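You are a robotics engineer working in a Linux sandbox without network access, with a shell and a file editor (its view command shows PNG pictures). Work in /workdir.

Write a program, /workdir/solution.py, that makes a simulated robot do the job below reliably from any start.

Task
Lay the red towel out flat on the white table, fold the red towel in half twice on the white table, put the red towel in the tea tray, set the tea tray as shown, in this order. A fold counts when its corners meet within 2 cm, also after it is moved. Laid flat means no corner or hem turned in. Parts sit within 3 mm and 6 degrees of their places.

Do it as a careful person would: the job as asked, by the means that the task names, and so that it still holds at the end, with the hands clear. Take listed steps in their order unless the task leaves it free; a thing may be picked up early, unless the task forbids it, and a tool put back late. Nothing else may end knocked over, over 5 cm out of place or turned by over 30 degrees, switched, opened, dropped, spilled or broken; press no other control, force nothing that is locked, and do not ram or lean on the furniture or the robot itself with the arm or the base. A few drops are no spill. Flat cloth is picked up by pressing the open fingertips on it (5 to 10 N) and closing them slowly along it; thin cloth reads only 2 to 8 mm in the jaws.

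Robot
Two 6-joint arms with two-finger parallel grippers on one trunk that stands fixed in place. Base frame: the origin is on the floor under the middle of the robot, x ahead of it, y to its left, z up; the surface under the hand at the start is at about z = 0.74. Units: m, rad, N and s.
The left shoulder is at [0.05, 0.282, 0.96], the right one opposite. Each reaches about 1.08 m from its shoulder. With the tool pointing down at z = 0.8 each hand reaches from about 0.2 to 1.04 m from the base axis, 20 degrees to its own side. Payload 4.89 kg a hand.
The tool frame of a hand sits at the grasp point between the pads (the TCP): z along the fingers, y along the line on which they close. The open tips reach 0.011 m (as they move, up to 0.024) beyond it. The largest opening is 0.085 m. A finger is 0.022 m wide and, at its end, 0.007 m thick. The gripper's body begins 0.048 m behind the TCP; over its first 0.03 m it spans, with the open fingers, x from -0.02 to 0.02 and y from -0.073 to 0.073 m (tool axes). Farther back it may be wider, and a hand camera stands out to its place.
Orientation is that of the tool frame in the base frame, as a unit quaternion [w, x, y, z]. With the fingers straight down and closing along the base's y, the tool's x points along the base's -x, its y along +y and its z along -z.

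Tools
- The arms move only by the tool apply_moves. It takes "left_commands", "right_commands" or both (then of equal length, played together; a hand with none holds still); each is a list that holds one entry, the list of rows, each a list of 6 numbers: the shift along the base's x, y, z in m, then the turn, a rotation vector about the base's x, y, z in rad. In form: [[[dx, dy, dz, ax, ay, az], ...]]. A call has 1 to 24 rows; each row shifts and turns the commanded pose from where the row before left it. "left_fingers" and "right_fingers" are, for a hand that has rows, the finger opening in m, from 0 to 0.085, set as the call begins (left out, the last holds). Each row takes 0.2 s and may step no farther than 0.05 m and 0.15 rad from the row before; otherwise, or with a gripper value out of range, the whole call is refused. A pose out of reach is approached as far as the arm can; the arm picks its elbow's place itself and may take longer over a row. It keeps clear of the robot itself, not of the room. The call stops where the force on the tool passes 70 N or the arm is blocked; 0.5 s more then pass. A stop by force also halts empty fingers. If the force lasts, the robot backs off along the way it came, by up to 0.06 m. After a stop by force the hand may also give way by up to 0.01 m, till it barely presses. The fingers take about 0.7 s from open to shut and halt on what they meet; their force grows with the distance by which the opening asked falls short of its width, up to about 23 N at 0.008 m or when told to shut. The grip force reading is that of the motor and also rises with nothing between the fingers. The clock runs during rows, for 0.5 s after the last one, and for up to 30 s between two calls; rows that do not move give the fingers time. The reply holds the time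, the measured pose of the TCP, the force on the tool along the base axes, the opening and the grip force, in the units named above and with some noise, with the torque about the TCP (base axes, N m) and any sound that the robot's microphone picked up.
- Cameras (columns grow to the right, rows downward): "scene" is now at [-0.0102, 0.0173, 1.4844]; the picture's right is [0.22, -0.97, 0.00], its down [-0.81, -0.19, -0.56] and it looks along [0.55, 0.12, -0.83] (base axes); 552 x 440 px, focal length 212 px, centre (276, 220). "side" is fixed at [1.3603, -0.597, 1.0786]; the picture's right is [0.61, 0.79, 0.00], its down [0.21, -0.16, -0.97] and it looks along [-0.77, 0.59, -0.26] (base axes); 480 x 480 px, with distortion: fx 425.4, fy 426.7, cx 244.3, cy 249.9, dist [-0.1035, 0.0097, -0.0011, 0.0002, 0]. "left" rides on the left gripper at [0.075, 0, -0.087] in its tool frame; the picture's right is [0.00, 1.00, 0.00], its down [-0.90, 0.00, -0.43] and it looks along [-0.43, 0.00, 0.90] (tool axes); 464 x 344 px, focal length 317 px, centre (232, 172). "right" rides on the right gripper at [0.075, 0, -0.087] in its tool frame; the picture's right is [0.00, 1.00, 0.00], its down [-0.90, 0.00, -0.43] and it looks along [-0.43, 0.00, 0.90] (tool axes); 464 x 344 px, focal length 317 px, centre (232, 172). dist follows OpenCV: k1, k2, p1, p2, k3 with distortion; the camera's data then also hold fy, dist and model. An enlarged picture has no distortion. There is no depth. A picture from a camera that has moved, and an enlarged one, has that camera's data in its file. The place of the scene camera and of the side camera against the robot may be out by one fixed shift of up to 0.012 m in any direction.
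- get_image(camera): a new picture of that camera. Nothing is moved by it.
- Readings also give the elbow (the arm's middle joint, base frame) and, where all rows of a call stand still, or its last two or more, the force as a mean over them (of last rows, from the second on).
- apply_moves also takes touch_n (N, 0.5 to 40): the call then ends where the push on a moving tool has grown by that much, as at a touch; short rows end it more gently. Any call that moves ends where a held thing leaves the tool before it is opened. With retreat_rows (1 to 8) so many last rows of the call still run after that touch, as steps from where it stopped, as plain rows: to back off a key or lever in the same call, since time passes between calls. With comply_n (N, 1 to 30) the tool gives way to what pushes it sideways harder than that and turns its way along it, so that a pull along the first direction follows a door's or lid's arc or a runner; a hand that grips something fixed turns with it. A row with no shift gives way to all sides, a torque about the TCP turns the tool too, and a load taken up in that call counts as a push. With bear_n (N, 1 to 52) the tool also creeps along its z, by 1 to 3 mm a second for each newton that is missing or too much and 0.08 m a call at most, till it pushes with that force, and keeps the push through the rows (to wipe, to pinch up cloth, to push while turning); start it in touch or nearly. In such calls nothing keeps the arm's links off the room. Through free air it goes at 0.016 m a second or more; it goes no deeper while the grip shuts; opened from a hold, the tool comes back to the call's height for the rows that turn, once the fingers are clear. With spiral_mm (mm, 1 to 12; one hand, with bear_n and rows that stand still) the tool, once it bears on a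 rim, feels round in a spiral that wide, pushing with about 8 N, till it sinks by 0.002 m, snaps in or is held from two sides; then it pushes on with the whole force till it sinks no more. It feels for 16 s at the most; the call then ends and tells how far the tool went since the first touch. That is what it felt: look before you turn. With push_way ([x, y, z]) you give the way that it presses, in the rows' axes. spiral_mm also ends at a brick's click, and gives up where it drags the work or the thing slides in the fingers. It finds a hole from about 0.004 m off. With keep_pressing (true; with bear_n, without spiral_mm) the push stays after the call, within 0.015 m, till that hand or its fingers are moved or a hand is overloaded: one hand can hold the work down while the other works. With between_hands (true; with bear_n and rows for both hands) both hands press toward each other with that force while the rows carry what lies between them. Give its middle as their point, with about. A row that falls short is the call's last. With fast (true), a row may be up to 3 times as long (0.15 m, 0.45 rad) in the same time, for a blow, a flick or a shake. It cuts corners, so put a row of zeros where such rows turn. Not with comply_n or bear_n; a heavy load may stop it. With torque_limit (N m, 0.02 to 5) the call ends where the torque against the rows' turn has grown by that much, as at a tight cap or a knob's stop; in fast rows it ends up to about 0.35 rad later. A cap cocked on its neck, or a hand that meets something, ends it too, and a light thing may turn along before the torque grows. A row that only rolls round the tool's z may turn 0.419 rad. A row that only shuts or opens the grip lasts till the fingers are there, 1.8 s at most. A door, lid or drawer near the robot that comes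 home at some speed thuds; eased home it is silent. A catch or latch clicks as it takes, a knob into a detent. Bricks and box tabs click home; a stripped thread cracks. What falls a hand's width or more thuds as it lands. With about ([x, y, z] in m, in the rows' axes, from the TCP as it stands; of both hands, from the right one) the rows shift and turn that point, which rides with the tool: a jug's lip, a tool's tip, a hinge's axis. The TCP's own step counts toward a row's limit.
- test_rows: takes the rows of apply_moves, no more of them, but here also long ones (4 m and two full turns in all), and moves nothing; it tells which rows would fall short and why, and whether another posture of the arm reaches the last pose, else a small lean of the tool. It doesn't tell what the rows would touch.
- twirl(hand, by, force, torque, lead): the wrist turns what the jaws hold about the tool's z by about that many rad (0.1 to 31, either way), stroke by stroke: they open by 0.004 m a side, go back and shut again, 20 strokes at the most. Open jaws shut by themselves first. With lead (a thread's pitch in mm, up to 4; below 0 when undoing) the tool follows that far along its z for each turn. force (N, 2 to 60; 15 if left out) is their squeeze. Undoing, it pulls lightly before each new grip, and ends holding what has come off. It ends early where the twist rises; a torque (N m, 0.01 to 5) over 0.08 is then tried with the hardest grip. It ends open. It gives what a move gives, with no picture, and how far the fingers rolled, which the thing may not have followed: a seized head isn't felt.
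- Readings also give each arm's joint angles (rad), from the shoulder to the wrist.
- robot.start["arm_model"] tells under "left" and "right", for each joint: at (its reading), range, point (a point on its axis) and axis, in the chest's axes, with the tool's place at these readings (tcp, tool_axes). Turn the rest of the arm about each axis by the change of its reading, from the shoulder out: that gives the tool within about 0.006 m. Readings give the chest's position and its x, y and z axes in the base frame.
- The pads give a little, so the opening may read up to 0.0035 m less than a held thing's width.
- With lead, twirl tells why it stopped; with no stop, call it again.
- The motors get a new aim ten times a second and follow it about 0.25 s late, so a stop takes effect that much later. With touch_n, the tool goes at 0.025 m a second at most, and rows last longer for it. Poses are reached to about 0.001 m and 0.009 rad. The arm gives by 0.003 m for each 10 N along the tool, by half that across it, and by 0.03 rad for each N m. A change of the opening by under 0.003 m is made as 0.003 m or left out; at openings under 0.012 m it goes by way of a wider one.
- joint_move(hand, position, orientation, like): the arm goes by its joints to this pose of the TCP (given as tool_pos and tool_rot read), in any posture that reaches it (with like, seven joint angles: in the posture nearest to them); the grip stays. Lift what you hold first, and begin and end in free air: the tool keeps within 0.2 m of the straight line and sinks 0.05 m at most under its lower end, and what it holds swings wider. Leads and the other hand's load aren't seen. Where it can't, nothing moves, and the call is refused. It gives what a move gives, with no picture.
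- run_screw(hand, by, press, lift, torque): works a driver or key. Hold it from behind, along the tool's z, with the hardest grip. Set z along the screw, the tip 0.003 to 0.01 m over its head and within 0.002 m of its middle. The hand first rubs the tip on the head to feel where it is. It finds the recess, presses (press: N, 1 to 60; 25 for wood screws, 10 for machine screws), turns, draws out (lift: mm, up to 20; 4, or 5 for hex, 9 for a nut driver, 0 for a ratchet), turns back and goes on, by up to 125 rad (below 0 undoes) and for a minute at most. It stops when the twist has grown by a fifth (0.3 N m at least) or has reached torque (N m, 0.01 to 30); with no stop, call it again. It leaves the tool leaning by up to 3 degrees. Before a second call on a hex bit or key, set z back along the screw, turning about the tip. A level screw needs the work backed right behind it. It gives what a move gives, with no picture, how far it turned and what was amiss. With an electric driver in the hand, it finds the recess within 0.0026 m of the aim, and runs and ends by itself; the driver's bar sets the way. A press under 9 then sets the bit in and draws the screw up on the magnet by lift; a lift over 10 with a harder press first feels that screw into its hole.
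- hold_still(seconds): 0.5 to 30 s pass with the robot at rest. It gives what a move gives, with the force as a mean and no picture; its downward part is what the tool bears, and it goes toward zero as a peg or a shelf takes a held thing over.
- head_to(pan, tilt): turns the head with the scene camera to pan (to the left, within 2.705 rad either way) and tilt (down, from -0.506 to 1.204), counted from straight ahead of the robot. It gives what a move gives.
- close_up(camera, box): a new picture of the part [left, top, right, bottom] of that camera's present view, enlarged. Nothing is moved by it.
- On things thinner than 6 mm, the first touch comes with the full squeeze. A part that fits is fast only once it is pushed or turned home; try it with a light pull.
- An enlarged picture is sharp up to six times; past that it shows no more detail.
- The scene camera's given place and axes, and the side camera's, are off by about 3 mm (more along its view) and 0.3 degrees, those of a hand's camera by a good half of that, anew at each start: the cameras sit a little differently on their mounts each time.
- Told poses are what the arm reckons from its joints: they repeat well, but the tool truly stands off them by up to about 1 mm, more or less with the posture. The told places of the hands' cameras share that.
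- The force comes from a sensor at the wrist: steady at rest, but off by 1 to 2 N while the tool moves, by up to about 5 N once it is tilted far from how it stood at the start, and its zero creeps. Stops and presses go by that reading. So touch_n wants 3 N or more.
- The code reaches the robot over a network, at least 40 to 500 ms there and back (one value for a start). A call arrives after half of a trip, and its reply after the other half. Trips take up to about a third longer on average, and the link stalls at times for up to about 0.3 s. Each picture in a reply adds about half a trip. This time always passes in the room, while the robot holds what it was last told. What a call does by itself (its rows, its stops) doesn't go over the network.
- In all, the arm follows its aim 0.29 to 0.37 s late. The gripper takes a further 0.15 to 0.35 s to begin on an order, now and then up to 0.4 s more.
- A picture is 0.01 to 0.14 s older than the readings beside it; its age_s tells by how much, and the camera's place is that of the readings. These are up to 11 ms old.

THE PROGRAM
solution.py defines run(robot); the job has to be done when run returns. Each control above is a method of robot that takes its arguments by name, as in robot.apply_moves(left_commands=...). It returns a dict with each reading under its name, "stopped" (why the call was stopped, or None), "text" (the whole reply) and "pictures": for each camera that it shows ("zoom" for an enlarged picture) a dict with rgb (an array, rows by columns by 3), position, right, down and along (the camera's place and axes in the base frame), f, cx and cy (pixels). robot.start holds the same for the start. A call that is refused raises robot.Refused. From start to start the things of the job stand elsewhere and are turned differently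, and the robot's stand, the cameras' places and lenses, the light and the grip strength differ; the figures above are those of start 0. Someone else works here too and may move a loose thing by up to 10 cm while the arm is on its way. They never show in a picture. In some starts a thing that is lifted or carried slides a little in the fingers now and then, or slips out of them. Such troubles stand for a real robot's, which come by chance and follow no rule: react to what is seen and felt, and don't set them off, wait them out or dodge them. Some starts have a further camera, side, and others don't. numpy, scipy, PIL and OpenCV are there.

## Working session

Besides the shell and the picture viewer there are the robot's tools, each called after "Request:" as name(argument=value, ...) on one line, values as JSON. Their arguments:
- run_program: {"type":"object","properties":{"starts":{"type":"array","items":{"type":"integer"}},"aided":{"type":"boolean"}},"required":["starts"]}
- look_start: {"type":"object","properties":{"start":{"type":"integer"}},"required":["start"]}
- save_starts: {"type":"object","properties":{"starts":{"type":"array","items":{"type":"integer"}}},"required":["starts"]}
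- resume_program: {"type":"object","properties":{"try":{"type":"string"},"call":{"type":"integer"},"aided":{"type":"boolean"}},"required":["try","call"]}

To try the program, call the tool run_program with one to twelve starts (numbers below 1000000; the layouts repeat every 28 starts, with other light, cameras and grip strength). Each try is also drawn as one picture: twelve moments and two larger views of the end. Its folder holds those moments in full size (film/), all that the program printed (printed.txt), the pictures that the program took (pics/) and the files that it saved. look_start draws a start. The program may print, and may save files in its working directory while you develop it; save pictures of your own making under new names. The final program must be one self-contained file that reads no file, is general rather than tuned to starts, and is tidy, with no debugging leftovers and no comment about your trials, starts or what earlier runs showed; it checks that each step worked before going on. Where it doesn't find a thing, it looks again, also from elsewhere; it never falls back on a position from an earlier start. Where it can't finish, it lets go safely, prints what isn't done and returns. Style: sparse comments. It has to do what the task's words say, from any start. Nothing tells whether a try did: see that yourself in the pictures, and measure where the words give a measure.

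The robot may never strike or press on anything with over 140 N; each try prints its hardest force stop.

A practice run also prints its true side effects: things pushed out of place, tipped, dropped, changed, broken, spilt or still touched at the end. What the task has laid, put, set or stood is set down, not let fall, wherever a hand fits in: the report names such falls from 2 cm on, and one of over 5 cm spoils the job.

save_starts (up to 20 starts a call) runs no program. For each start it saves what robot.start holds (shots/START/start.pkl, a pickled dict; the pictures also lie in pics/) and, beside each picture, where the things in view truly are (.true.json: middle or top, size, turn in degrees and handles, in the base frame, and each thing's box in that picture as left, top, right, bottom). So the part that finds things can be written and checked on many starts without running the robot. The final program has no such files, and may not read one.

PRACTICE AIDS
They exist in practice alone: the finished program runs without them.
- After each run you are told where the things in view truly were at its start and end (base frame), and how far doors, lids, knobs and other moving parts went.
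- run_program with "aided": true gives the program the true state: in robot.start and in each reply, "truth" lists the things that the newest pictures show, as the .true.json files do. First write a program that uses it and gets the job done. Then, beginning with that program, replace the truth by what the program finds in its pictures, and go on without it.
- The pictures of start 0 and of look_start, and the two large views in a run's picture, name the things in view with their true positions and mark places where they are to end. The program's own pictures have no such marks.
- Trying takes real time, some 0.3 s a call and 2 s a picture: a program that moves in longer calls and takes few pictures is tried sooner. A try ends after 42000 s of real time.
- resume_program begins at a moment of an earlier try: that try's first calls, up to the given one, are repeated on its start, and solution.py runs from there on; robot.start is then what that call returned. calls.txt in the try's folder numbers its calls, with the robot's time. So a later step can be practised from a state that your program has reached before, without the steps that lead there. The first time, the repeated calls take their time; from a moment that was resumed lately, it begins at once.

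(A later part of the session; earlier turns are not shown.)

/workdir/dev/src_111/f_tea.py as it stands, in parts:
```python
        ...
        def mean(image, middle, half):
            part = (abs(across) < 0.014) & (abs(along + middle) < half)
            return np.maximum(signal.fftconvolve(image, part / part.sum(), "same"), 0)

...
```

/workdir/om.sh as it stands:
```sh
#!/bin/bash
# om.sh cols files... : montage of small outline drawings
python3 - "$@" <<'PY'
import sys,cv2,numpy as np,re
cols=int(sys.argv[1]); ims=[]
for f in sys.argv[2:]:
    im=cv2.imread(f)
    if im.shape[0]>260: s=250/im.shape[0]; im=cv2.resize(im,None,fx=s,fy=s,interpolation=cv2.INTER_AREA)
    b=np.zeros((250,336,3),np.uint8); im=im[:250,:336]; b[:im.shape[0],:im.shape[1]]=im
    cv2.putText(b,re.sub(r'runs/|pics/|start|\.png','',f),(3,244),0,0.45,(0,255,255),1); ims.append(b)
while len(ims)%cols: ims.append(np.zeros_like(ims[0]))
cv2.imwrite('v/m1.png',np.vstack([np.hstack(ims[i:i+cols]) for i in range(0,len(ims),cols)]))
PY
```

```bash
cd /workdir; cat > dev/dg.py <<'E'
# outline drawings made at left_view
import sys,glob,re
out=[]
for d in sorted(glob.glob('runs/'+sys.argv[1])):
    import cv2
    fs=sorted(glob.glob(d+'/o_*_1.png'))
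    for f in fs:
        im=cv2.imread(f)
        if im[30:45,230:300].max()<10 and im[100:200,10:40].mean()>60: out.append(f)
print(' '.join(out))
E
./om.sh 4 $(python3 dev/dg.py '112*'); grep -h left_view runs/112_start{200,207,213,221}/log.txt | cut -c1-150
```

```text
[ 939 c76 t190] < left_view O(0.566)  TRUE [[0.726, 0.148, 0.741], [0.904, -0.039, 0.741], [0.74, -0.408, 0.784], [0.958, -0.236, 0.742]] sides [258, 
[1256 c104 t261] < left_view O(0.591)  TRUE [[0.981, 0.156, 0.742], [0.769, -0.029, 0.741], [0.96, -0.398, 0.764], [0.724, -0.215, 0.742]] sides [281,
[ 733 c65 t150] < left_view O(0.428)  TRUE [[0.741, -0.385, 0.758], [0.953, -0.193, 0.741], [0.747, 0.161, 0.741], [0.741, -0.096, 0.742]] sides [286,
[1071 c93 t217] < left_view O(0.388)  TRUE [[0.96, -0.39, 0.763], [0.799, -0.21, 0.743], [0.974, 0.167, 0.75], [0.828, -0.022, 0.76]] sides [242, 415,
[1029 c77 t197] < left_view O(0.541)  TRUE [[0.956, -0.276, 0.742], [0.742, -0.457, 0.781], [0.842, -0.082, 0.741], [0.727, 0.065, 0.745]] sides [282,
[1775 c138 t353] < left_view O(0.588)  TRUE [[0.74, -0.44, 0.79], [0.955, -0.276, 0.741], [0.726, 0.111, 0.741], [0.891, -0.052, 0.744]] sides [274, 4
[2044 c166 t425] < left_view O(0.478)  TRUE [[0.96, -0.453, 0.785], [0.754, -0.27, 0.742], [0.967, 0.101, 0.741], [0.828, -0.07, 0.741]] sides [278, 4
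[ 684 c52 t116] < left_view O(0.502)  TRUE [[0.735, 0.145, 0.741], [0.91, -0.062, 0.741], [0.74, -0.412, 0.787], [0.944, -0.239, 0.743]] sides [271, 3
[1023 c80 t183] < left_view O(0.562)  TRUE [[0.975, 0.15, 0.75], [0.753, -0.047, 0.745], [0.96, -0.406, 0.787], [0.746, -0.227, 0.742]] sides [296, 41
```

View /workdir/v/m1.png

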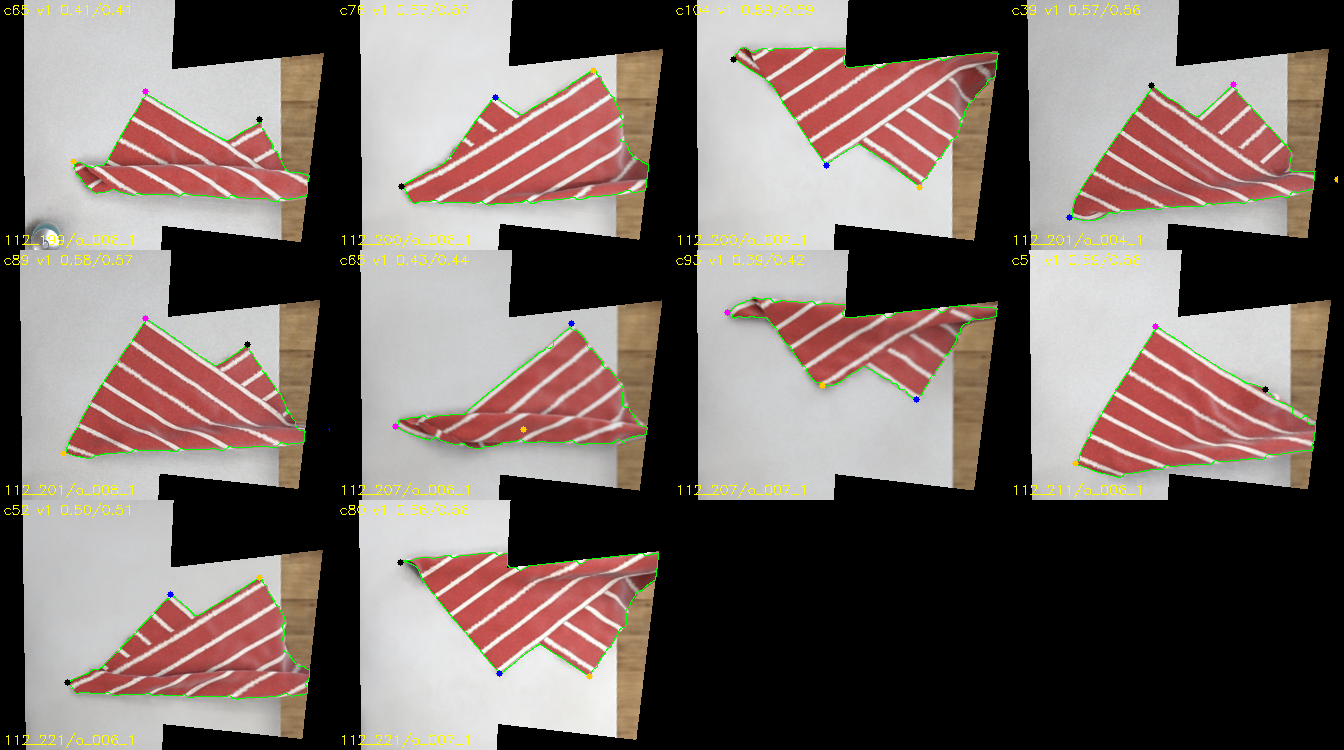

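```bash
cd /workdir && cat mk.sh && wc -l src/*.py && cat src/a_base.py src/b_arms.py
```

```text
#!/bin/bash
# mk.sh [dev run file]: build solution.py
if [ -n "$1" ]; then cat src/*.py dev/hook.py "$@" > solution.py; else cat src/*.py > solution.py; fi
python3 -m py_compile solution.py && python3 -m pyflakes solution.py 2>/dev/null | head
  116 src/a_base.py
  154 src/b_arms.py
  130 src/c_outline.py
  409 src/d_towel.py
  177 src/e_fold.py
  419 src/f_tea.py
   60 src/g_run.py
 1465 total
"""Lay the red towel flat, fold it twice, put it in the tea tray and set the tray."""
from collections import namedtuple
from contextlib import suppress
from itertools import permutations

import cv2
import numpy as np
from scipy import ndimage, signal
from scipy.spatial.transform import Rotation

HANDS = ("left", "right")
SIDE = {"left": 1, "right": -1}
TABLE_Z = 0.74
CLOTH_Z = TABLE_Z + 0.002
OPEN = 0.085
TIP = 0.024  # shut fingertips beyond the TCP
DOWN = np.diag([-1.0, 1.0, -1.0])
X, Y = np.eye(2)


class Trouble(Exception):
    """A step did not work."""


def turn(x=0.0, y=0.0, z=0.0):
    return Rotation.from_rotvec([x, y, z]).as_matrix()


def unit(v):
    return np.asarray(v, float) / max(np.linalg.norm(v), 1e-9)


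def heading(angle):
    return np.array([np.cos(angle), np.sin(angle)])


def bearing(v):
    return float(np.arctan2(v[1], v[0]))


def left_of(v):
    return np.array([-v[1], v[0]])


def wrap(angle):
    return (angle + np.pi) % (2 * np.pi) - np.pi


def dist(a, b):
    return float(np.linalg.norm(np.subtract(a, b)))


def disc(radius):
    r = int(round(radius))
    return (np.hypot(*np.mgrid[-r:r + 1, -r:r + 1]) <= r + 0.3).astype(np.uint8)


class View:
    """A hand-camera picture with its geometry."""

    def __init__(self, picture, opening=OPEN):
        self.rgb = self.balanced(np.asarray(picture["rgb"], np.float32))
        self.origin = np.asarray(picture["position"], float)
        self.axes = np.array([picture["right"], picture["down"], picture["along"]], float)
        self.f = picture["f"]
        self.centre = np.array([picture["cx"], picture["cy"]]) - 0.5
        rows, cols = np.indices(self.rgb.shape[:2])
        below, beside = (rows - self.centre[1]) / self.f, abs(cols - self.centre[0]) / self.f
        above_fingers = below < 0.05 + 8 * opening ** 2
        self.clear = (above_fingers | (beside < 4 * opening - 0.025)).astype(np.float32)

    @staticmethod
    def balanced(rgb):
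        """The picture with the colour cast of the table taken out."""
        px = rgb.reshape(-1, 3)
        px = px[(px.max(1) > 90) & (px.max(1) < 252)]
        tint = 1 - px.min(1) / px.max(1)
        grey = px[tint < np.clip(np.percentile(tint, 10) + 0.07, 0.22, 0.36)] if len(px) else px
        if len(grey) < 500:
            return rgb
        cast = np.median(grey / grey.mean(1, keepdims=True), axis=0)
        clipped = np.clip((rgb.min(2, keepdims=True) - 235) / 20, 0, 1)
        return (rgb / (cast + (1 - cast) * clipped)).astype(np.float32)

    def project(self, points):
        d = (np.asarray(points, float) - self.origin) @ self.axes.T
        return self.centre + self.f * d[..., :2] / np.maximum(d[..., 2:], 1e-3)

    def sample(self, image, points):
        uv = self.project(points).astype(np.float32)
        flat = uv.reshape(-1, uv.shape[-2], 2)
        got = cv2.remap(image, flat[..., 0], flat[..., 1], cv2.INTER_LINEAR)
        return got.reshape(uv.shape[:-1] + image.shape[2:])

    def sees(self, points):
        return self.sample(self.clear, points) > 0.99


class Grid:
    """Square cells on a level plane; rows run along x and columns along y."""

    def __init__(self, low, high, step):
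        self.low, self.step = np.asarray(low, float), step
        self.x = np.arange(low[0], high[0], step)
        self.y = np.arange(low[1], high[1], step)

    def points(self, z):
        x, y = np.meshgrid(self.x, self.y, indexing="ij")
        return np.stack([x, y, np.full_like(x, z)], -1)

    def place(self, cells):
        return self.low + self.step * np.asarray(cells, float)

    def at(self, image, xy):
        cells = np.moveaxis((np.asarray(xy) - self.low) / self.step, -1, 0)
        return ndimage.map_coordinates(image.astype(np.float32), cells, order=1)


# ---------------------------------------------------------------- arms

def pose(xy, z, yaw=0.0, lean=(0.0, 0.0)):
    """Place of the shut fingertips, the way the camera faces, and the way the fingertips lean."""
    return np.array([xy[0], xy[1], z, yaw, lean[0], lean[1]], float)


def shifted(p, xy=(0.0, 0.0), z=0.0):
    return p + pose(xy, z)


def rotation(p):
    return turn(x=p[5], y=-p[4]) @ turn(z=p[3]) @ DOWN


def tcp(p):
    return p[:3] - TIP * rotation(p)[:, 2]


def arm_span(hand, p):
    """How far the arm's two long links stretch for a pose, and their bearing."""
    along = rotation(p)[:, 2]
    wrist = tcp(p) - 0.242 * along - [0.06, 0.42 * SIDE[hand], 0.96]
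    pan = bearing(wrist) + SIDE[hand] * np.arcsin(min(1, 0.134 / np.linalg.norm(wrist[:2])))
    joint = wrist - 0.1 * unit(np.cross(along, [-np.sin(pan), np.cos(pan), 0]))
    return np.hypot(joint[:2] @ heading(pan), joint[2]), pan


def in_reach(hand, p):
    return arm_span(hand, p)[0] < 0.803


def can_roll(hand, p):
    return abs(arm_span(hand, p)[1] - p[3]) < 2.9


def eased(hand, p, away=None):
    """The pose, leaned outward as far as the arm needs to reach it."""
    if away is None:
        away = unit([p[0], max(0.0, p[1] - 0.42 * SIDE[hand])])
    options = [p + pose((0, 0), 0, lean=more * away) for more in np.arange(0, max(1.3 - p[4], 0.01), 0.03)]
    return next((q for q in options if in_reach(hand, q)),
                min(options, key=lambda q: arm_span(hand, q)[0]))


def viewpoint(hand, at, height, yaw=0.0, least=-0.25):
    """A pose whose camera, at a height over the table, looks as steeply down on a place as reach allows."""
    for lean in np.arange(least, 0.8, 0.05):
        back = height * np.tan(0.25 + lean) - 0.111 * np.sin(lean) - 0.075 * np.cos(lean)
        p = pose(at - back * heading(yaw), TABLE_Z + height - 0.111 * np.cos(lean) + 0.075 * np.sin(lean),
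                 yaw, lean * heading(yaw))
        if in_reach(hand, p):
            break
    return p


class Arms:
    def __init__(self, robot):
        self.robot = robot
        self.now = dict(robot.start)

    def call(self, tool, **args):
        try:
            reply = getattr(self.robot, tool)(**args)
        except self.robot.Refused as refusal:
            raise Trouble(f"{tool} was refused: {refusal}") from refusal
        self.now.update(reply)
        return reply

    def width(self, hand):
        return self.now[hand + "_grip_width"]

    def force(self, hand):
        return np.array(self.now[hand + "_contact_force"])

    def pose(self, hand):
        w, x, y, z = self.now[hand + "_tool_rot"]
        axes = Rotation.from_quat([x, y, z, w]).as_matrix()
        tips = np.array(self.now[hand + "_tool_pos"]) + TIP * axes[:, 2]
        lean = unit(axes[:2, 2]) * np.arctan2(np.linalg.norm(axes[:2, 2]), -axes[2, 2])
        yaw = bearing((turn(x=lean[1], y=-lean[0]).T @ axes @ DOWN)[:, 0])
        joints = self.now[hand + "_joint angles"]
        rolled = SIDE[hand] * (joints[-1] - joints[0])
        return pose(tips, tips[2], rolled + wrap(yaw - rolled), lean)

    def look(self, hand):
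        return View(self.call("get_image", camera=hand)["pictures"][hand], self.width(hand))

    def rows(self, paths, speed):
        """Rows that take the hands through their poses in step, and the poses at which they end."""
        trails = {hand: [self.pose(hand)] for hand in paths}
        for k in range(max(len(path) for path in paths.values())):
            legs = {hand: (trails[hand][-1], eased(hand, path[min(k, len(path) - 1)]))
                    for hand, path in paths.items()}
            count = 1
            for a, b in legs.values():
                way, swing = dist(a[:3], b[:3]), dist(a[3:], b[3:])
                count = max(count, way / (0.2 * speed), (way + TIP * swing) / 0.049, swing / 0.135)
            for hand, (a, b) in legs.items():
                trails[hand] += list(np.linspace(a, b, int(np.ceil(count)) + 1)[1:])
        rows = {}
        for hand, trail in trails.items():
            turns = Rotation.from_matrix([rotation(p) for p in trail])
            steps = np.diff([tcp(p) for p in trail], axis=0)
            rows[hand] = np.hstack([steps, (turns[1:] * turns[:-1].inv()).as_rotvec()]).tolist()
        return rows, {hand: trail[-1] for hand, trail in trails.items()}

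    def play(self, rows, fingers=None, **options):
        """Run rows; tells why they were stopped, if they were."""
        for first in range(0, max(map(len, rows.values())), 24):
            args = {hand + "_commands": [part[first:first + 24]] for hand, part in rows.items()}
            if fingers is not None:
                args.update({hand + "_fingers": float(fingers) for hand in rows})
            reply = self.call("apply_moves", **args, **options)
            if reply["stopped"] or "out of reach" in reply["text"]:
                break
        return reply["stopped"]

    def move(self, paths, speed=0.25, fingers=None, rest=0):
        paths = {hand: np.atleast_2d(path) for hand, path in paths.items()}
        for _ in range(2):
            rows, ends = self.rows(paths, speed)
            stopped = self.play({hand: part + [[0.0] * 6] * rest for hand, part in rows.items()}, fingers)
            if not (stopped and "in row 1 " in stopped and "left the tool" in stopped):
                break
        if stopped:
            raise Trouble(stopped)
        for hand, end in ends.items():
            if dist(self.pose(hand)[:3], end[:3]) > 0.025:
                raise Trouble(f"the {hand} hand fell short")

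    def feel(self, hand, goal, newtons, speed=0.05):
        """Creep toward a pose; tells whether something resisted on the way."""
        rows, _ = self.rows({hand: [goal]}, speed)
        stopped = self.play(rows, touch_n=newtons)
        if stopped and "left the tool" in stopped:
            raise Trouble(stopped)
        return bool(stopped)

    def grip(self, hands, opening, rows=4, **options):
        self.play({hand: [[0.0] * 6] * rows for hand in hands}, opening, **options)

    def shift(self, hands, xy=(0.0, 0.0), z=0.0, **options):
        self.move({hand: shifted(self.pose(hand), xy, z) for hand in hands}, **options)

    def travel(self, goals, height, **options):
        """Go to poses by way of a safe height."""
        paths = {}
        for hand, goal in goals.items():
            here = self.pose(hand)
            paths[hand] = [shifted(p, z=max(0.0, height - p[2])) for p in (here, goal)] + [goal]
        self.move(paths, **options)
```

```bash
cd /workdir && cat src/c_outline.py src/d_towel.py
```

```text
# ---------------------------------------------------------------- seeing the towel

LONG, SHORT = 0.455, 0.312
TOP = Grid((0.2, -0.5), (1.3, 0.5), 0.001)
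# side: 1 or -1 as the long hem runs to the right or to the left of the way inward, 0 where that is not known
Corner = namedtuple("Corner", "at inward angle side", defaults=[0])


def redness(view):
    r, g, b = np.moveaxis(cv2.GaussianBlur(view.rgb, (0, 0), 0.6), 2, 0)
    return (r - g - 1.5 * abs(g - b)) / (r + 25) * (r > 45)


def closed(mask):
    return cv2.morphologyEx(mask.astype(np.uint8), cv2.MORPH_CLOSE, disc(8)) > 0


def largest(mask):
    labels, count = ndimage.label(mask)
    if not count:
        return mask
    return ndimage.binary_fill_holes(labels == np.bincount(labels[mask]).argmax())


def sides(frame):
    return np.linalg.norm(frame - np.roll(frame, -1, 0), axis=1)


def bisector(frame, k):
    """The way into a frame from one of its corners."""
    return unit(unit(frame[k - 1] - frame[k]) + unit(frame[(k + 1) % 4] - frame[k]))


def hem_way(corner, side):
    return heading(bearing(corner.inward) - side * np.pi / 4)


class Shape:
    """A patch of the table's grid."""

    def __init__(self, mask, name):
        self.mask = largest(mask)
        self.area = self.mask.sum() * TOP.step ** 2
        if self.area < 0.003:
            raise Trouble(f"the {name} is not in sight")
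        contours, _ = cv2.findContours(self.mask.astype(np.uint8), cv2.RETR_EXTERNAL,
                                       cv2.CHAIN_APPROX_NONE)
        self.cells = contours[0][:, 0, ::-1]
        self.rim = TOP.place(self.cells)
        self.middle = TOP.place(np.argwhere(self.mask).mean(0))

    def frame(self):
        """The corners of the straight-sided figure that fits the rim, from near right anticlockwise."""
        box = cv2.boxPoints(cv2.minAreaRect(self.rim.astype(np.float32))).astype(float)
        box = np.array(sorted(box, key=lambda p: bearing(p - box.mean(0))))
        lines = []
        for a, b in zip(box, np.roll(box, -1, 0)):
            way = unit(b - a)
            along, off = (self.rim - a) @ way / dist(a, b), (self.rim - a) @ left_of(way)
            side = self.rim[(abs(along - 0.5) < 0.42) & (off < 0.035)]
            if len(side) < 20:
                return box
            line = cv2.fitLine(side.astype(np.float32) * 500, cv2.DIST_HUBER, 0, 0.01, 0.001).ravel()
            lines.append((left_of(line[:2]), left_of(line[:2]) @ line[2:] / 500))
        return np.array([np.linalg.solve([m, n], [p, q])
                         for (m, p), (n, q) in zip(lines[-1:] + lines, lines)], float)

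    def dents(self, frame, skip=0.0):
        """For each corner of the frame, how far the cloth falls short of the frame's sides around it."""
        gap = cv2.distanceTransform((~self.mask).astype(np.uint8), cv2.DIST_L2, 5) * TOP.step
        return np.array([max(TOP.at(gap, np.linspace(at + skip * unit(to - at), (at + to) / 2, 80)).max()
                             for to in (frame[k - 1], frame[k - 3])) for k, at in enumerate(frame)])


class Outline(Shape):
    """The towel's shape on the table, each cell taken from the nearest view that sees it."""

    def __init__(self, views, z=CLOTH_Z):
        self.views = list(views)
        points = TOP.points(z)
        self.red = np.zeros(points.shape[:2], np.float32)
        hems = np.zeros_like(self.red)
        nearest = np.full(self.red.shape, np.inf)
        for view in self.views:
            image = np.maximum(redness(view), 0)
            thin = cv2.morphologyEx(image, cv2.MORPH_TOPHAT, disc(3))
            away = np.linalg.norm(points - view.origin, axis=2)
            used = view.sees(points) & (away < nearest)
            self.red[used], hems[used] = view.sample(image, points)[used], view.sample(thin, points)[used]
            nearest[used] = away[used]
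        self.seen = np.isfinite(nearest)
        solid = largest(closed(cv2.morphologyEx((self.red > 0.24).astype(np.uint8), cv2.MORPH_OPEN, disc(2))))
        near = cv2.dilate(solid.astype(np.uint8), disc(12)) > 0
        # The outer stripes are as white as the table; only a thin red hem bounds them.
        super().__init__(closed(near & ((self.red > 0.24) | (hems > 0.045))), "towel")

    def corners(self, radius=35, widest=2.3):
        """Points of the rim with little cloth around them."""
        kernel = disc(radius).astype(np.float32)
        share = cv2.filter2D(self.mask.astype(np.float32), -1, kernel / kernel.sum())
        angles = 2 * np.pi * share[tuple(self.cells.T)]
        offsets = np.argwhere(kernel) - radius
        found = []
        for k in np.argsort(angles):
            if angles[k] > widest:
                break
            if all(dist(self.rim[k], other.at) > 0.04 for other in found):
                around = tuple(np.clip(self.cells[k] + offsets, 0, np.array(self.mask.shape) - 1).T)
                if self.seen[around].mean() > 0.8:
                    found.append(Corner(self.rim[k], unit(offsets[self.mask[around]].mean(0)), angles[k]))
        return found

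    def contrast(self, points, way):
        """How strongly the colour changes around points, going the given way."""
        inner = cv2.erode(self.mask.astype(np.uint8), disc(4))
        slope = sum(part * ndimage.gaussian_filter(self.red, 1.5, order=order)
                    for part, order in zip(way, ((1, 0), (0, 1))))
        return TOP.at(cv2.blur((inner * slope) ** 2, (41, 41)), points)

    def along_stripes(self, points, way):
        """The share of points where the stripes run the given way."""
        ahead, aside = self.contrast(points, way), self.contrast(points, left_of(way))
        return float(np.mean((aside > 3.5 * ahead) & (TOP.at(self.mask, points) > 0.5)))

    def with_side(self, corner):
        """The corner with its long hem, along which the stripes run."""
        spot = [corner.at + 0.035 * corner.inward]
        return corner._replace(side=min((1, -1), key=lambda side: self.contrast(spot, hem_way(corner, side))[0]))


# ---------------------------------------------------------------- handling the towel

Pinch = namedtuple("Pinch", "opening inset")
SHALLOW = Pinch(0.042, 0.037)
DEEP = Pinch(0.04, 0.066)  # since a sharply bent tip keeps its crease
TRAILING = SHORT - 0.04  # cloth that hangs from a held hem
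NEAR, FAR = 0.68, 0.99  # the free stretch of the table along x, from the tea set to the end of reach
ROUNDS, PATIENCE = 40, 10  # in all, and of turning the towel over before it is opened out anew
STRAIGHT, BRUSHED = 0.008, 0.013  # most that a flat hem strays from its line, and a tip that was brushed out
PARKED = pose((0.6, 0.27), 1.09)
HOIST = TABLE_Z + 0.79  # from this height the towel hangs with room for a level hand under it
HELD, PINCHED = 0.0008, 0.0018  # least opening with cloth in the jaws, and with a fold of it
# Height of the hand and its distance from the free end, as shares of the trailing length.
DRAPE = [(1.07, 0.0), (1.0, 0.0), (0.9, 0.2), (0.7, 0.48), (0.5, 0.69), (0.3, 0.85), (0.15, 0.93), (0.0, 1.0)]


def drape(end, way, length, drag):
    """Poses that lower hanging cloth so that its free end is trailed and never pushed."""
    return [shifted(end, -way * (length * (1 - out) + drag * up), length * up) for up, out in DRAPE]


def level(hand, xy, z, roll=0.0, inward=0.3):
    """A pose that points ahead with its pads upright and its camera below, or rolled from there."""
    yaw = -inward * SIDE[hand]
    return pose(xy, z, yaw - SIDE[hand] * roll, 1.4 * heading(yaw))


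def lowest_tip(views, at):
    """The lowest point of the body that is red in all the views, of a towel that hangs over a place."""
    grid = Grid(at - 0.15, at + 0.15, 0.003)
    points = np.array([grid.points(z) for z in np.arange(HOIST - 0.58, HOIST - 0.2, grid.step)])
    masks = [cv2.dilate(closed(redness(view) > 0.16).astype(np.float32), disc(2)) for view in views]
    body = points[largest(np.all([view.sample(mask, points) > 0.5 for view, mask in zip(views, masks)], 0))]
    if len(body) < 500:
        raise Trouble("the hanging towel is not in sight")
    rays = body - views[1].origin
    rise = rays[:, 2] / np.linalg.norm(rays, axis=1)
    return body[rise < rise.min() + 0.015].mean(0)


def within_left_reach(corner):
    return dist(corner.at + 0.035 * corner.inward, (0.06, 0.42)) < 1.0


def table_edge(view):
    """The y of the table's right edge."""
    grid = Grid((0.66, -0.5), (0.95, 0.0), 0.002)
    points = grid.points(TABLE_Z)
    rgb = view.sample(view.rgb, points)
    white = (rgb.max(2) - rgb.min(2) < 0.12 * rgb.max(2)) & (rgb.min(2) > 60) & view.sees(points)
    white = ndimage.binary_opening(white, np.ones((5, 3)))
    rows = white.any(1)
    if rows.mean() < 0.3:
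        raise Trouble("the table is not in sight")
    return float(np.percentile(grid.y[white[rows].argmax(1)], 25))


class Towel:
    def __init__(self, arms):
        self.arms = arms
        self.edge = None  # y of the table's right edge
        self.mid = None  # y of the middle of the spread towel
        self.shunned = []  # places where the towel could not be lifted

    def park_left(self):
        if dist(self.arms.pose("left")[:3], PARKED[:3]) > 0.02:
            self.arms.travel({"left": PARKED}, 0.9, fingers=OPEN)

    def is_free(self, at):
        """Whether a hand can come down there without meeting the tea set or missing the table."""
        return NEAR - 0.015 - 0.06 * (at[1] < self.edge + 0.3) < at[0] < 1.1 and 0 < at[1] - self.edge < 0.54

    def survey(self):
        """The towel's outline, with further looks from elsewhere while it is not on the free stretch."""
        views = []
        for x, aside, lean in ((0.65, 0.0, 0.2), (0.4, -0.08, -0.15), (0.8, 0.12, 0.2)):
            y = aside + (-0.06 if self.mid is None else self.mid)
            self.arms.travel({"left": PARKED, "right": pose((x, y), 1.14, lean=(lean, 0))},
                             0.95, fingers=OPEN, rest=1)
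            views.append(self.arms.look("right"))
            try:
                if self.mid is None:
                    self.edge = table_edge(views[-1])
                    self.mid = self.edge + LONG / 2 + 0.022
                shape = Outline(views)
            except Trouble as trouble:
                print("Looking again:", trouble)
                continue
            if shape.area > 0.07 * LONG * SHORT and (len(views) > 1 or shape.middle[0] > NEAR + 0.04):
                return shape
        raise Trouble("the towel is not in sight")

    def inspect(self, shape):
        """A sharper outline, each hand looking down on its own side."""
        spots = {}
        for hand in HANDS:
            y = self.mid + SIDE[hand] * 0.165
            spots[hand] = pose((min(shape.middle[0] - 0.02, 0.82), y), 1.02, -SIDE[hand] * np.pi / 2,
                               (0.2, SIDE[hand] * 0.1))
        self.arms.travel(spots, 0.9, fingers=OPEN, rest=1)
        return Outline(shape.views + [self.arms.look(hand) for hand in HANDS])

    def touch_pose(self, hand, at, facing):
        """A pose with both fingertips level on the cloth, closing across the way it faces."""
        # The left wrist has to lean away from the leaflet that stands beside the table's free stretch.
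        least = min(0.4, 3.5 * (at[1] - self.mid - 0.155) + 1.8 * max(0.0, at[0] - 0.9)) if hand == "left" else -1.0
        liked = np.array([0.0, max(0.0, least + 0.1)])
        options = []
        for swerve in (0, -0.2, 0.2, -0.45, 0.45, -0.8, 0.8):
            for flip in (0, -np.pi, np.pi, -2 * np.pi, 2 * np.pi):
                yaw = bearing(facing) + swerve + flip
                for lean in np.arange(-0.5, 0.51, 0.05):
                    p = pose(at, CLOTH_Z, yaw, lean * heading(yaw))
                    if p[5] > least:
                        options.append((dist(p[4:], liked) + 1.5 * abs(swerve) + 0.4 * abs(np.sin(flip / 2)), p))
        options = [p for _, p in sorted(options, key=lambda option: option[0]) if can_roll(hand, p)]
        if not options or not self.is_free(at):
            raise Trouble("there is no room for the hand at a corner")
        return next((p for p in options if in_reach(hand, p)), eased(hand, options[0]))

    def pinch(self, spots, opening, newtons):
        """Pinch up the cloth at each spot; tells which hands hold some."""
        arms = self.arms
        short_by = 0.013 * (opening / OPEN) ** 2
        arms.move({hand: [shifted(p, z=0.04), shifted(p, z=0.003 - short_by)]
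                   for hand, p in spots.items()}, speed=0.12, fingers=opening)
        arms.grip(spots, opening, 4, bear_n=newtons)
        arms.grip(spots, 0.0, 4, bear_n=newtons)
        arms.play({hand: [[0, 0, 0.012, 0, 0, 0]] * 2 for hand in spots})
        return [hand for hand in spots if arms.width(hand) > PINCHED]

    def take(self, corners, shape, pinch=SHALLOW):
        """Take a corner in each of the given hands."""
        corners = dict(corners)
        opening, inset = pinch

        def spots():
            return {hand: self.touch_pose(hand, c.at + inset * heading(bearing(c.inward) + 0.22 * c.side),
                                          hem_way(c, c.side)) for hand, c in corners.items()}

        for _ in range(3):
            self.arms.travel({hand: shifted(p, z=0.12) for hand, p in spots().items()},
                             0.88, fingers=OPEN, rest=1)
            for hand, expected in corners.items():
                close = Outline(shape.views + [self.arms.look(hand)])
                near = [c._replace(side=expected.side) for c in close.corners(widest=3.0)
                        if dist(c.at, expected.at) < 0.05]
                if not near:
                    raise Trouble("a corner is not where it was")
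                corners[hand] = min(near, key=lambda c: c.angle + 20 * dist(c.at, expected.at))
            for hand in self.pinch(spots(), opening, 8):
                del corners[hand]
            if not corners:
                return
            self.arms.grip(corners, opening, 2)
            opening, inset = opening + 0.006, inset + 0.004
        raise Trouble("a corner could not be pinched")

    def holding(self, hands):
        if any(self.arms.width(hand) < HELD for hand in hands):
            raise Trouble("the towel slipped out of the fingers")

    def carry(self, paths, speed=0.15, **options):
        self.arms.move(paths, speed, **options)
        self.holding(paths)

    def stretch(self, x, z, yaws, most):
        """Lift the towel in both hands and draw it taut; tells the gap between the hands."""
        arms = self.arms
        gap = min(dist(arms.pose("left")[:3], arms.pose("right")[:3]), most) - 0.015
        left = self.mid + 0.2
        self.carry({"left": pose((x, left), z, yaws["left"], (0, 0.15)),
                    "right": pose((x, left - gap), z, yaws["right"])}, rest=2)
        taut = arms.feel("right", shifted(arms.pose("right"), (gap - most) * Y), 3.0)
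        self.holding(HANDS)
        return dist(*(arms.pose(hand)[:2] for hand in HANDS)) - 0.006 * taut

    def trail(self, end, z, leans, way, drag, most=LONG - 0.03):
        """Draw the held hem taut and trail the towel onto the table, the hem's middle ending at a place."""
        yaws = {hand: -SIDE[hand] * np.pi / 2 for hand in HANDS}
        gap = self.stretch(np.clip(end[0] - way * (TRAILING + drag), NEAR + 0.06, 0.88), CLOTH_Z + SHORT + 0.01,
                           yaws, most)
        paths = {hand: drape(pose(end + SIDE[hand] * gap / 2 * Y, z, yaws[hand], lean), way * X, TRAILING, drag)
                 for hand, lean in zip(HANDS, leans)}
        self.carry({hand: path[0] for hand, path in paths.items()}, rest=3)
        self.carry(paths, 0.13)

    def lay_away(self, corners, shape, **options):
        """Take a hem and carry it away, so that the opposite hem lands near and straight."""
        self.take(corners, shape)
        self.trail((FAR, self.mid + 0.012), CLOTH_Z + 0.008, ((0.5, 0.4), (0.35, 0)), 1,
                   FAR - NEAR + 0.015 - TRAILING, **options)
        self.arms.grip(HANDS, 0.03, 3)
        self.arms.shift(HANDS, 0.02 * X, 0.07)

    def lay_toward(self, corners, shape):
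        """Take the straight near hem, trail the towel out beyond it and wipe the pinches flat."""
        arms, opening = self.arms, SHALLOW.opening
        pull, back = opening / 2 + 0.015, 0.016
        self.take(corners, shape)
        self.trail((NEAR + 0.03 + pull - back, self.mid), CLOTH_Z + 0.017, ((0, 0.25), (0, 0)), -1, 0.08)
        arms.shift(HANDS, back * X, -0.014, speed=0.05)
        for part in (0.0, 0.6, 1.0):
            arms.grip(HANDS, part * opening, 3, bear_n=6)
        arms.play({hand: [[-pull / 4, 0.001 * SIDE[hand], 0, 0, 0, 0]] * 4 for hand in HANDS}, bear_n=4)
        arms.shift(HANDS, z=0.07)

    def left_view(self):
        self.arms.travel({"left": pose((0.77, self.mid + 0.14), 1.07, -np.pi / 2, (0.1, 0.08))},
                         0.9, fingers=OPEN, rest=1)
        return Outline([self.arms.look("left")])

    def best_hem(self, shape, corners, liked, least=0.45):
        """Two corners with a long hem lying on top between them; of two hems the near (1) or the far (-1)."""
        best, best_rank = None, -np.inf
        for left, right in permutations(corners, 2):
            length, way = dist(left.at, right.at), unit(left.at - right.at)
            if not 0.34 < length < LONG + 0.03 or way[1] < 0.5 or not within_left_reach(left):
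                continue
            line = np.linspace(right.at, left.at, 21)[3:-2]
            for side in (1, -1):
                inward = -side * left_of(way)
                bare = np.mean(TOP.at(shape.mask, line - 0.04 * inward) < 0.5)
                score = min(shape.along_stripes(line + 0.035 * inward, way), bare + 0.45)
                score -= sum(0.25 * max(0.0, c.angle - 1.7) for c in (left, right)) + 1.5 * max(0, 0.43 - length)
                if score > least and score + 0.25 * side * liked > best_rank:
                    best_rank = score + 0.25 * side * liked
                    best = {"left": left._replace(side=side), "right": right._replace(side=-side)}
        return best

    def free_corners(self, shape, widest=2.6):
        return [c for c in shape.corners(widest=widest) if self.is_free(c.at + 0.035 * c.inward)]

    def grab_anywhere(self, shape):
        arms = self.arms
        depth = cv2.distanceTransform(shape.mask.astype(np.uint8), cv2.DIST_L2, 5)
        depth *= (TOP.y > self.edge + 0.02) & ((TOP.y < self.edge + 0.25) | (TOP.x[:, None] > NEAR))
        if not depth.any():
            raise Trouble("the towel is out of reach")
        spot = eased("right", pose(TOP.place(np.unravel_index(depth.argmax(), depth.shape)), CLOTH_Z))
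        arms.travel({"right": shifted(spot, z=0.1)}, 0.9, fingers=0.05)
        arms.feel("right", shifted(spot, z=-0.01), 6)
        for opening in (0.05, 0.0):
            arms.grip(["right"], opening, 4, bear_n=8)

    def lift(self, shape):
        """Lift the towel in the right hand, by the part that juts out most."""
        tips = [c for c in self.free_corners(shape, 3.0) if self.is_free(c.at + DEEP.inset * c.inward)]
        self.park_left()
        if tips:
            first = min(tips, key=lambda c: c.angle - 6 * dist(c.at, shape.middle)
                        + 12 * max(0, c.at[0] - 0.95, c.at[1] - 0.15, self.mid - 0.23 - c.at[1])
                        + 3 * sum(dist(c.at, at) < 0.07 for at in self.shunned))
            self.shunned.append(first.at)
            self.take({"right": shape.with_side(first)}, shape, DEEP)
            self.shunned.clear()
        else:
            self.grab_anywhere(shape)
        self.carry({"right": shifted(self.arms.pose("right"), z=0.4)}, 0.22)

    def take_lowest(self, holder, taker):
        """Take the hanging towel's lowest tip by its faces; tells how far it hung below the other hand."""
        arms = self.arms
        at = np.array([0.8, self.mid - 0.02 + 0.06 * SIDE[holder]])
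        for inward in (0.3, -0.2, 0.7):
            self.carry({holder: level(holder, at, HOIST, 2.5, inward)}, 0.22)
            views = []
            for yaw, sight in -SIDE[taker] * np.array([(0.5, 0.8), (0.25, 0.2), (0.0, -0.45)]):
                arms.move({taker: pose(at - 0.26 * heading(sight), HOIST - 0.4, yaw, 1.2 * heading(yaw))},
                          fingers=OPEN, rest=2)
                views.append(arms.look(taker))
            tip = lowest_tip(views, at)
            jaws = level(taker, tip, max(tip[2] + 0.006, HOIST - 0.54))
            way = unit(jaws[4:])
            arms.move({taker: [shifted(jaws, -0.12 * way, -0.015), shifted(jaws, 0.018 * way, -0.015),
                               shifted(jaws, 0.018 * way)]}, 0.15, rest=1)
            arms.grip([taker], 0.0, 5)
            self.holding([holder])
            if arms.width(taker) > HELD:
                return HOIST - tip[2]
        raise Trouble("the hanging tip could not be taken")

    def hand_over(self, holder, taker):
        """Bring the lower hand up past the upper one, which then lets go."""
        at = {hand: np.array([0.8, self.mid - 0.06 + 0.11 * SIDE[hand]]) for hand in HANDS}
        aside = level(holder, at[holder], HOIST - 0.22, 2.5)
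        self.carry({holder: aside, taker: [level(taker, at[taker], HOIST - 0.22, 1.6),
                                           level(taker, at[taker], HOIST - 0.08, 2.5)]}, 0.2)
        self.arms.grip([holder], OPEN, 4)
        self.arms.move({holder: shifted(aside, -0.2 * X)})

    def take_diagonal(self):
        """Pass the hanging towel from hand to hand till they hold opposite corners."""
        for k, (holder, taker) in enumerate(3 * [HANDS[::-1], HANDS]):
            if self.take_lowest(holder, taker) > LONG + 0.015 and k:
                return
            self.hand_over(holder, taker)
        raise Trouble("the towel does not hang by a corner")

    def lay_diagonal(self, way):
        """Draw two opposite corners apart and lay them down, the two loose ones trailing."""
        yaws = {hand: -SIDE[hand] * np.pi / 2 for hand in HANDS}
        self.carry({hand: level(hand, (0.8, self.mid - 0.09 + 0.24 * SIDE[hand]), HOIST - 0.3, np.pi / 2, 0.2)
                    for hand in HANDS}, rest=1)
        gap = self.stretch(0.82 - 0.06 * way, CLOTH_Z + 0.3, yaws, np.hypot(LONG, SHORT) - 0.02)
        end = np.array([0.85 + 0.11 * way, self.mid + 0.185])
        ends = {"left": pose(end, CLOTH_Z + 0.01, yaws["left"], (0.5, 0.4) if way > 0 else (0, 0.2)),
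                "right": pose(end - gap * Y, CLOTH_Z + 0.02, yaws["right"])}
        self.carry({hand: drape(p, way * X, 0.24, 0.035) for hand, p in ends.items()})
        self.arms.grip(["left"], 0.05, 3)
        return end

    def open_out(self, shape):
        """From a heap: lay it down by two opposite corners, which bares a long hem, and lay it out by that hem."""
        self.lift(shape)
        for way, least in ((-1, 0.2), (1, 0.2), (-1, -0.3)):
            self.take_diagonal()
            laid = self.lay_diagonal(way)
            shape = self.left_view()
            in_hand = Corner(self.arms.pose("right")[:2] - 0.015 * Y, Y, 0.0)
            loose = [c for c in self.free_corners(shape) if dist(c.at, in_hand.at) > 0.34 and dist(c.at, laid) > 0.1]
            hem = self.best_hem(shape, loose + [in_hand], -1, least)
            if hem:
                return self.lay_away({"left": hem["left"]}, shape, most=LONG)
        raise Trouble("no hem lies bare")

    def is_flat(self, shape, slack=BRUSHED):
        frame = shape.frame()
        lack = np.tile([SHORT, LONG], 2) - sides(frame)
        return lack[0::2].max() < 0.011 and lack[1::2].max() < 0.015 and shape.dents(frame).max() < slack

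    def near_hem_is_straight(self, shape):
        frame = shape.frame()
        return shape.dents(frame)[[0, 3]].max() < BRUSHED and sides(frame)[3] > LONG - 0.018

    def hooked(self, shape):
        """The corners where just the tip is turned in."""
        frame = shape.frame()
        return [k for k in range(4) if STRAIGHT <= shape.dents(frame)[k] < 0.026
                and shape.dents(frame, 0.045)[k] < STRAIGHT and self.is_free(frame[k] + 0.04 * bisector(frame, k))]

    def brush(self, shape, k):
        """Hold the towel down with one hand and sweep the other's fingertips out over a corner."""
        arms, frame = self.arms, shape.frame()
        holder, wiper = HANDS if k < 2 else HANDS[::-1]
        inward, inset = bisector(frame, k), 2 * shape.dents(frame)[k] + 0.024
        end = eased(wiper, pose(frame[k], CLOTH_Z + 0.006, -SIDE[wiper] * np.pi / 2,
                                (0.5 * (k == 2), 0.4 * (wiper == "left"))))
        spots = {holder: pose(frame[k] + 0.33 * unit(frame.mean(0) - frame[k] + 0.2 * inward),
                              CLOTH_Z + 0.006, -SIDE[holder] * np.pi / 2),
                 wiper: shifted(end, inset * inward)}
        arms.travel({hand: shifted(p, z=0.03) for hand, p in spots.items()}, 0.86, fingers=0.0)
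        arms.move(spots, 0.08)
        arms.grip(HANDS, 0.0, 6, bear_n=5)
        arms.play({wiper: [[0, 0, 0.0045, 0, 0, 0]] + [[*(-inward * inset / 8), 0, 0, 0, 0]] * 8})
        arms.shift(HANDS, z=0.07)

    def let_go(self):
        """Bring whatever cloth is held down to the table and open the hands."""
        arms = self.arms
        hands = [hand for hand in HANDS if HELD < arms.width(hand) < 0.016]
        if not hands:
            return
        for hand in set(HANDS) - set(hands):
            arms.travel({hand: pose((0.6, 0.27 * SIDE[hand]), 1.09)}, 0.95, fingers=OPEN)
        gap = min(dist(*(arms.pose(hand)[:2] for hand in HANDS)), 0.4) if len(hands) == 2 else 0.0
        paths = {}
        for hand in hands:
            here = arms.pose(hand)
            end = pose((NEAR + 0.06, self.mid + SIDE[hand] * gap / 2), CLOTH_Z + 0.015, here[3],
                       (0, 0.25 * (hand == "left")))
            paths[hand] = [shifted(here, z=max(0.03, 1.0 - here[2]))] + drape(end, -X, 0.2, 0.0)
        arms.move(paths, 0.18)
        arms.grip(hands, 0.05, 3)

    def lay_flat(self):
        """Turn the towel over by its near hem till that hem lands straight, then lay it out by that hem."""
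        patience, laid, hooks, before = PATIENCE, None, [], 1.0
        for _ in range(ROUNDS):
            try:
                self.let_go()
                shape = self.survey()
                covered = shape.area / (LONG * SHORT)
                if covered > 0.75:
                    shape = self.inspect(shape)
                    if laid == "toward" and self.is_flat(shape, BRUSHED if hooks else STRAIGHT):
                        return shape
                hooks = self.hooked(shape) if laid == "toward" and covered > 0.75 and not hooks else []
                for k in hooks:
                    self.brush(shape, k)
                if hooks:
                    continue
                hopeful = patience > 0 and covered > min(0.66, before + 0.08)
                hem = hopeful and self.best_hem(shape, self.free_corners(shape), 1)
                patience, before = (patience - 1, covered) if hem else (PATIENCE, 0.0)
                ready = laid == "away" and covered > 0.75 and self.near_hem_is_straight(shape)
                laid = "toward" if hem and ready and hem["left"].side > 0 else "away"
                if not hem:
                    self.open_out(shape)
                elif laid == "toward":
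                    self.lay_toward(hem, shape)
                else:
                    self.lay_away(hem, shape)
            except Trouble as trouble:
                print("Trying again:", trouble)
                patience, laid = patience - 2, None
        raise Trouble("the towel does not lie flat")
```

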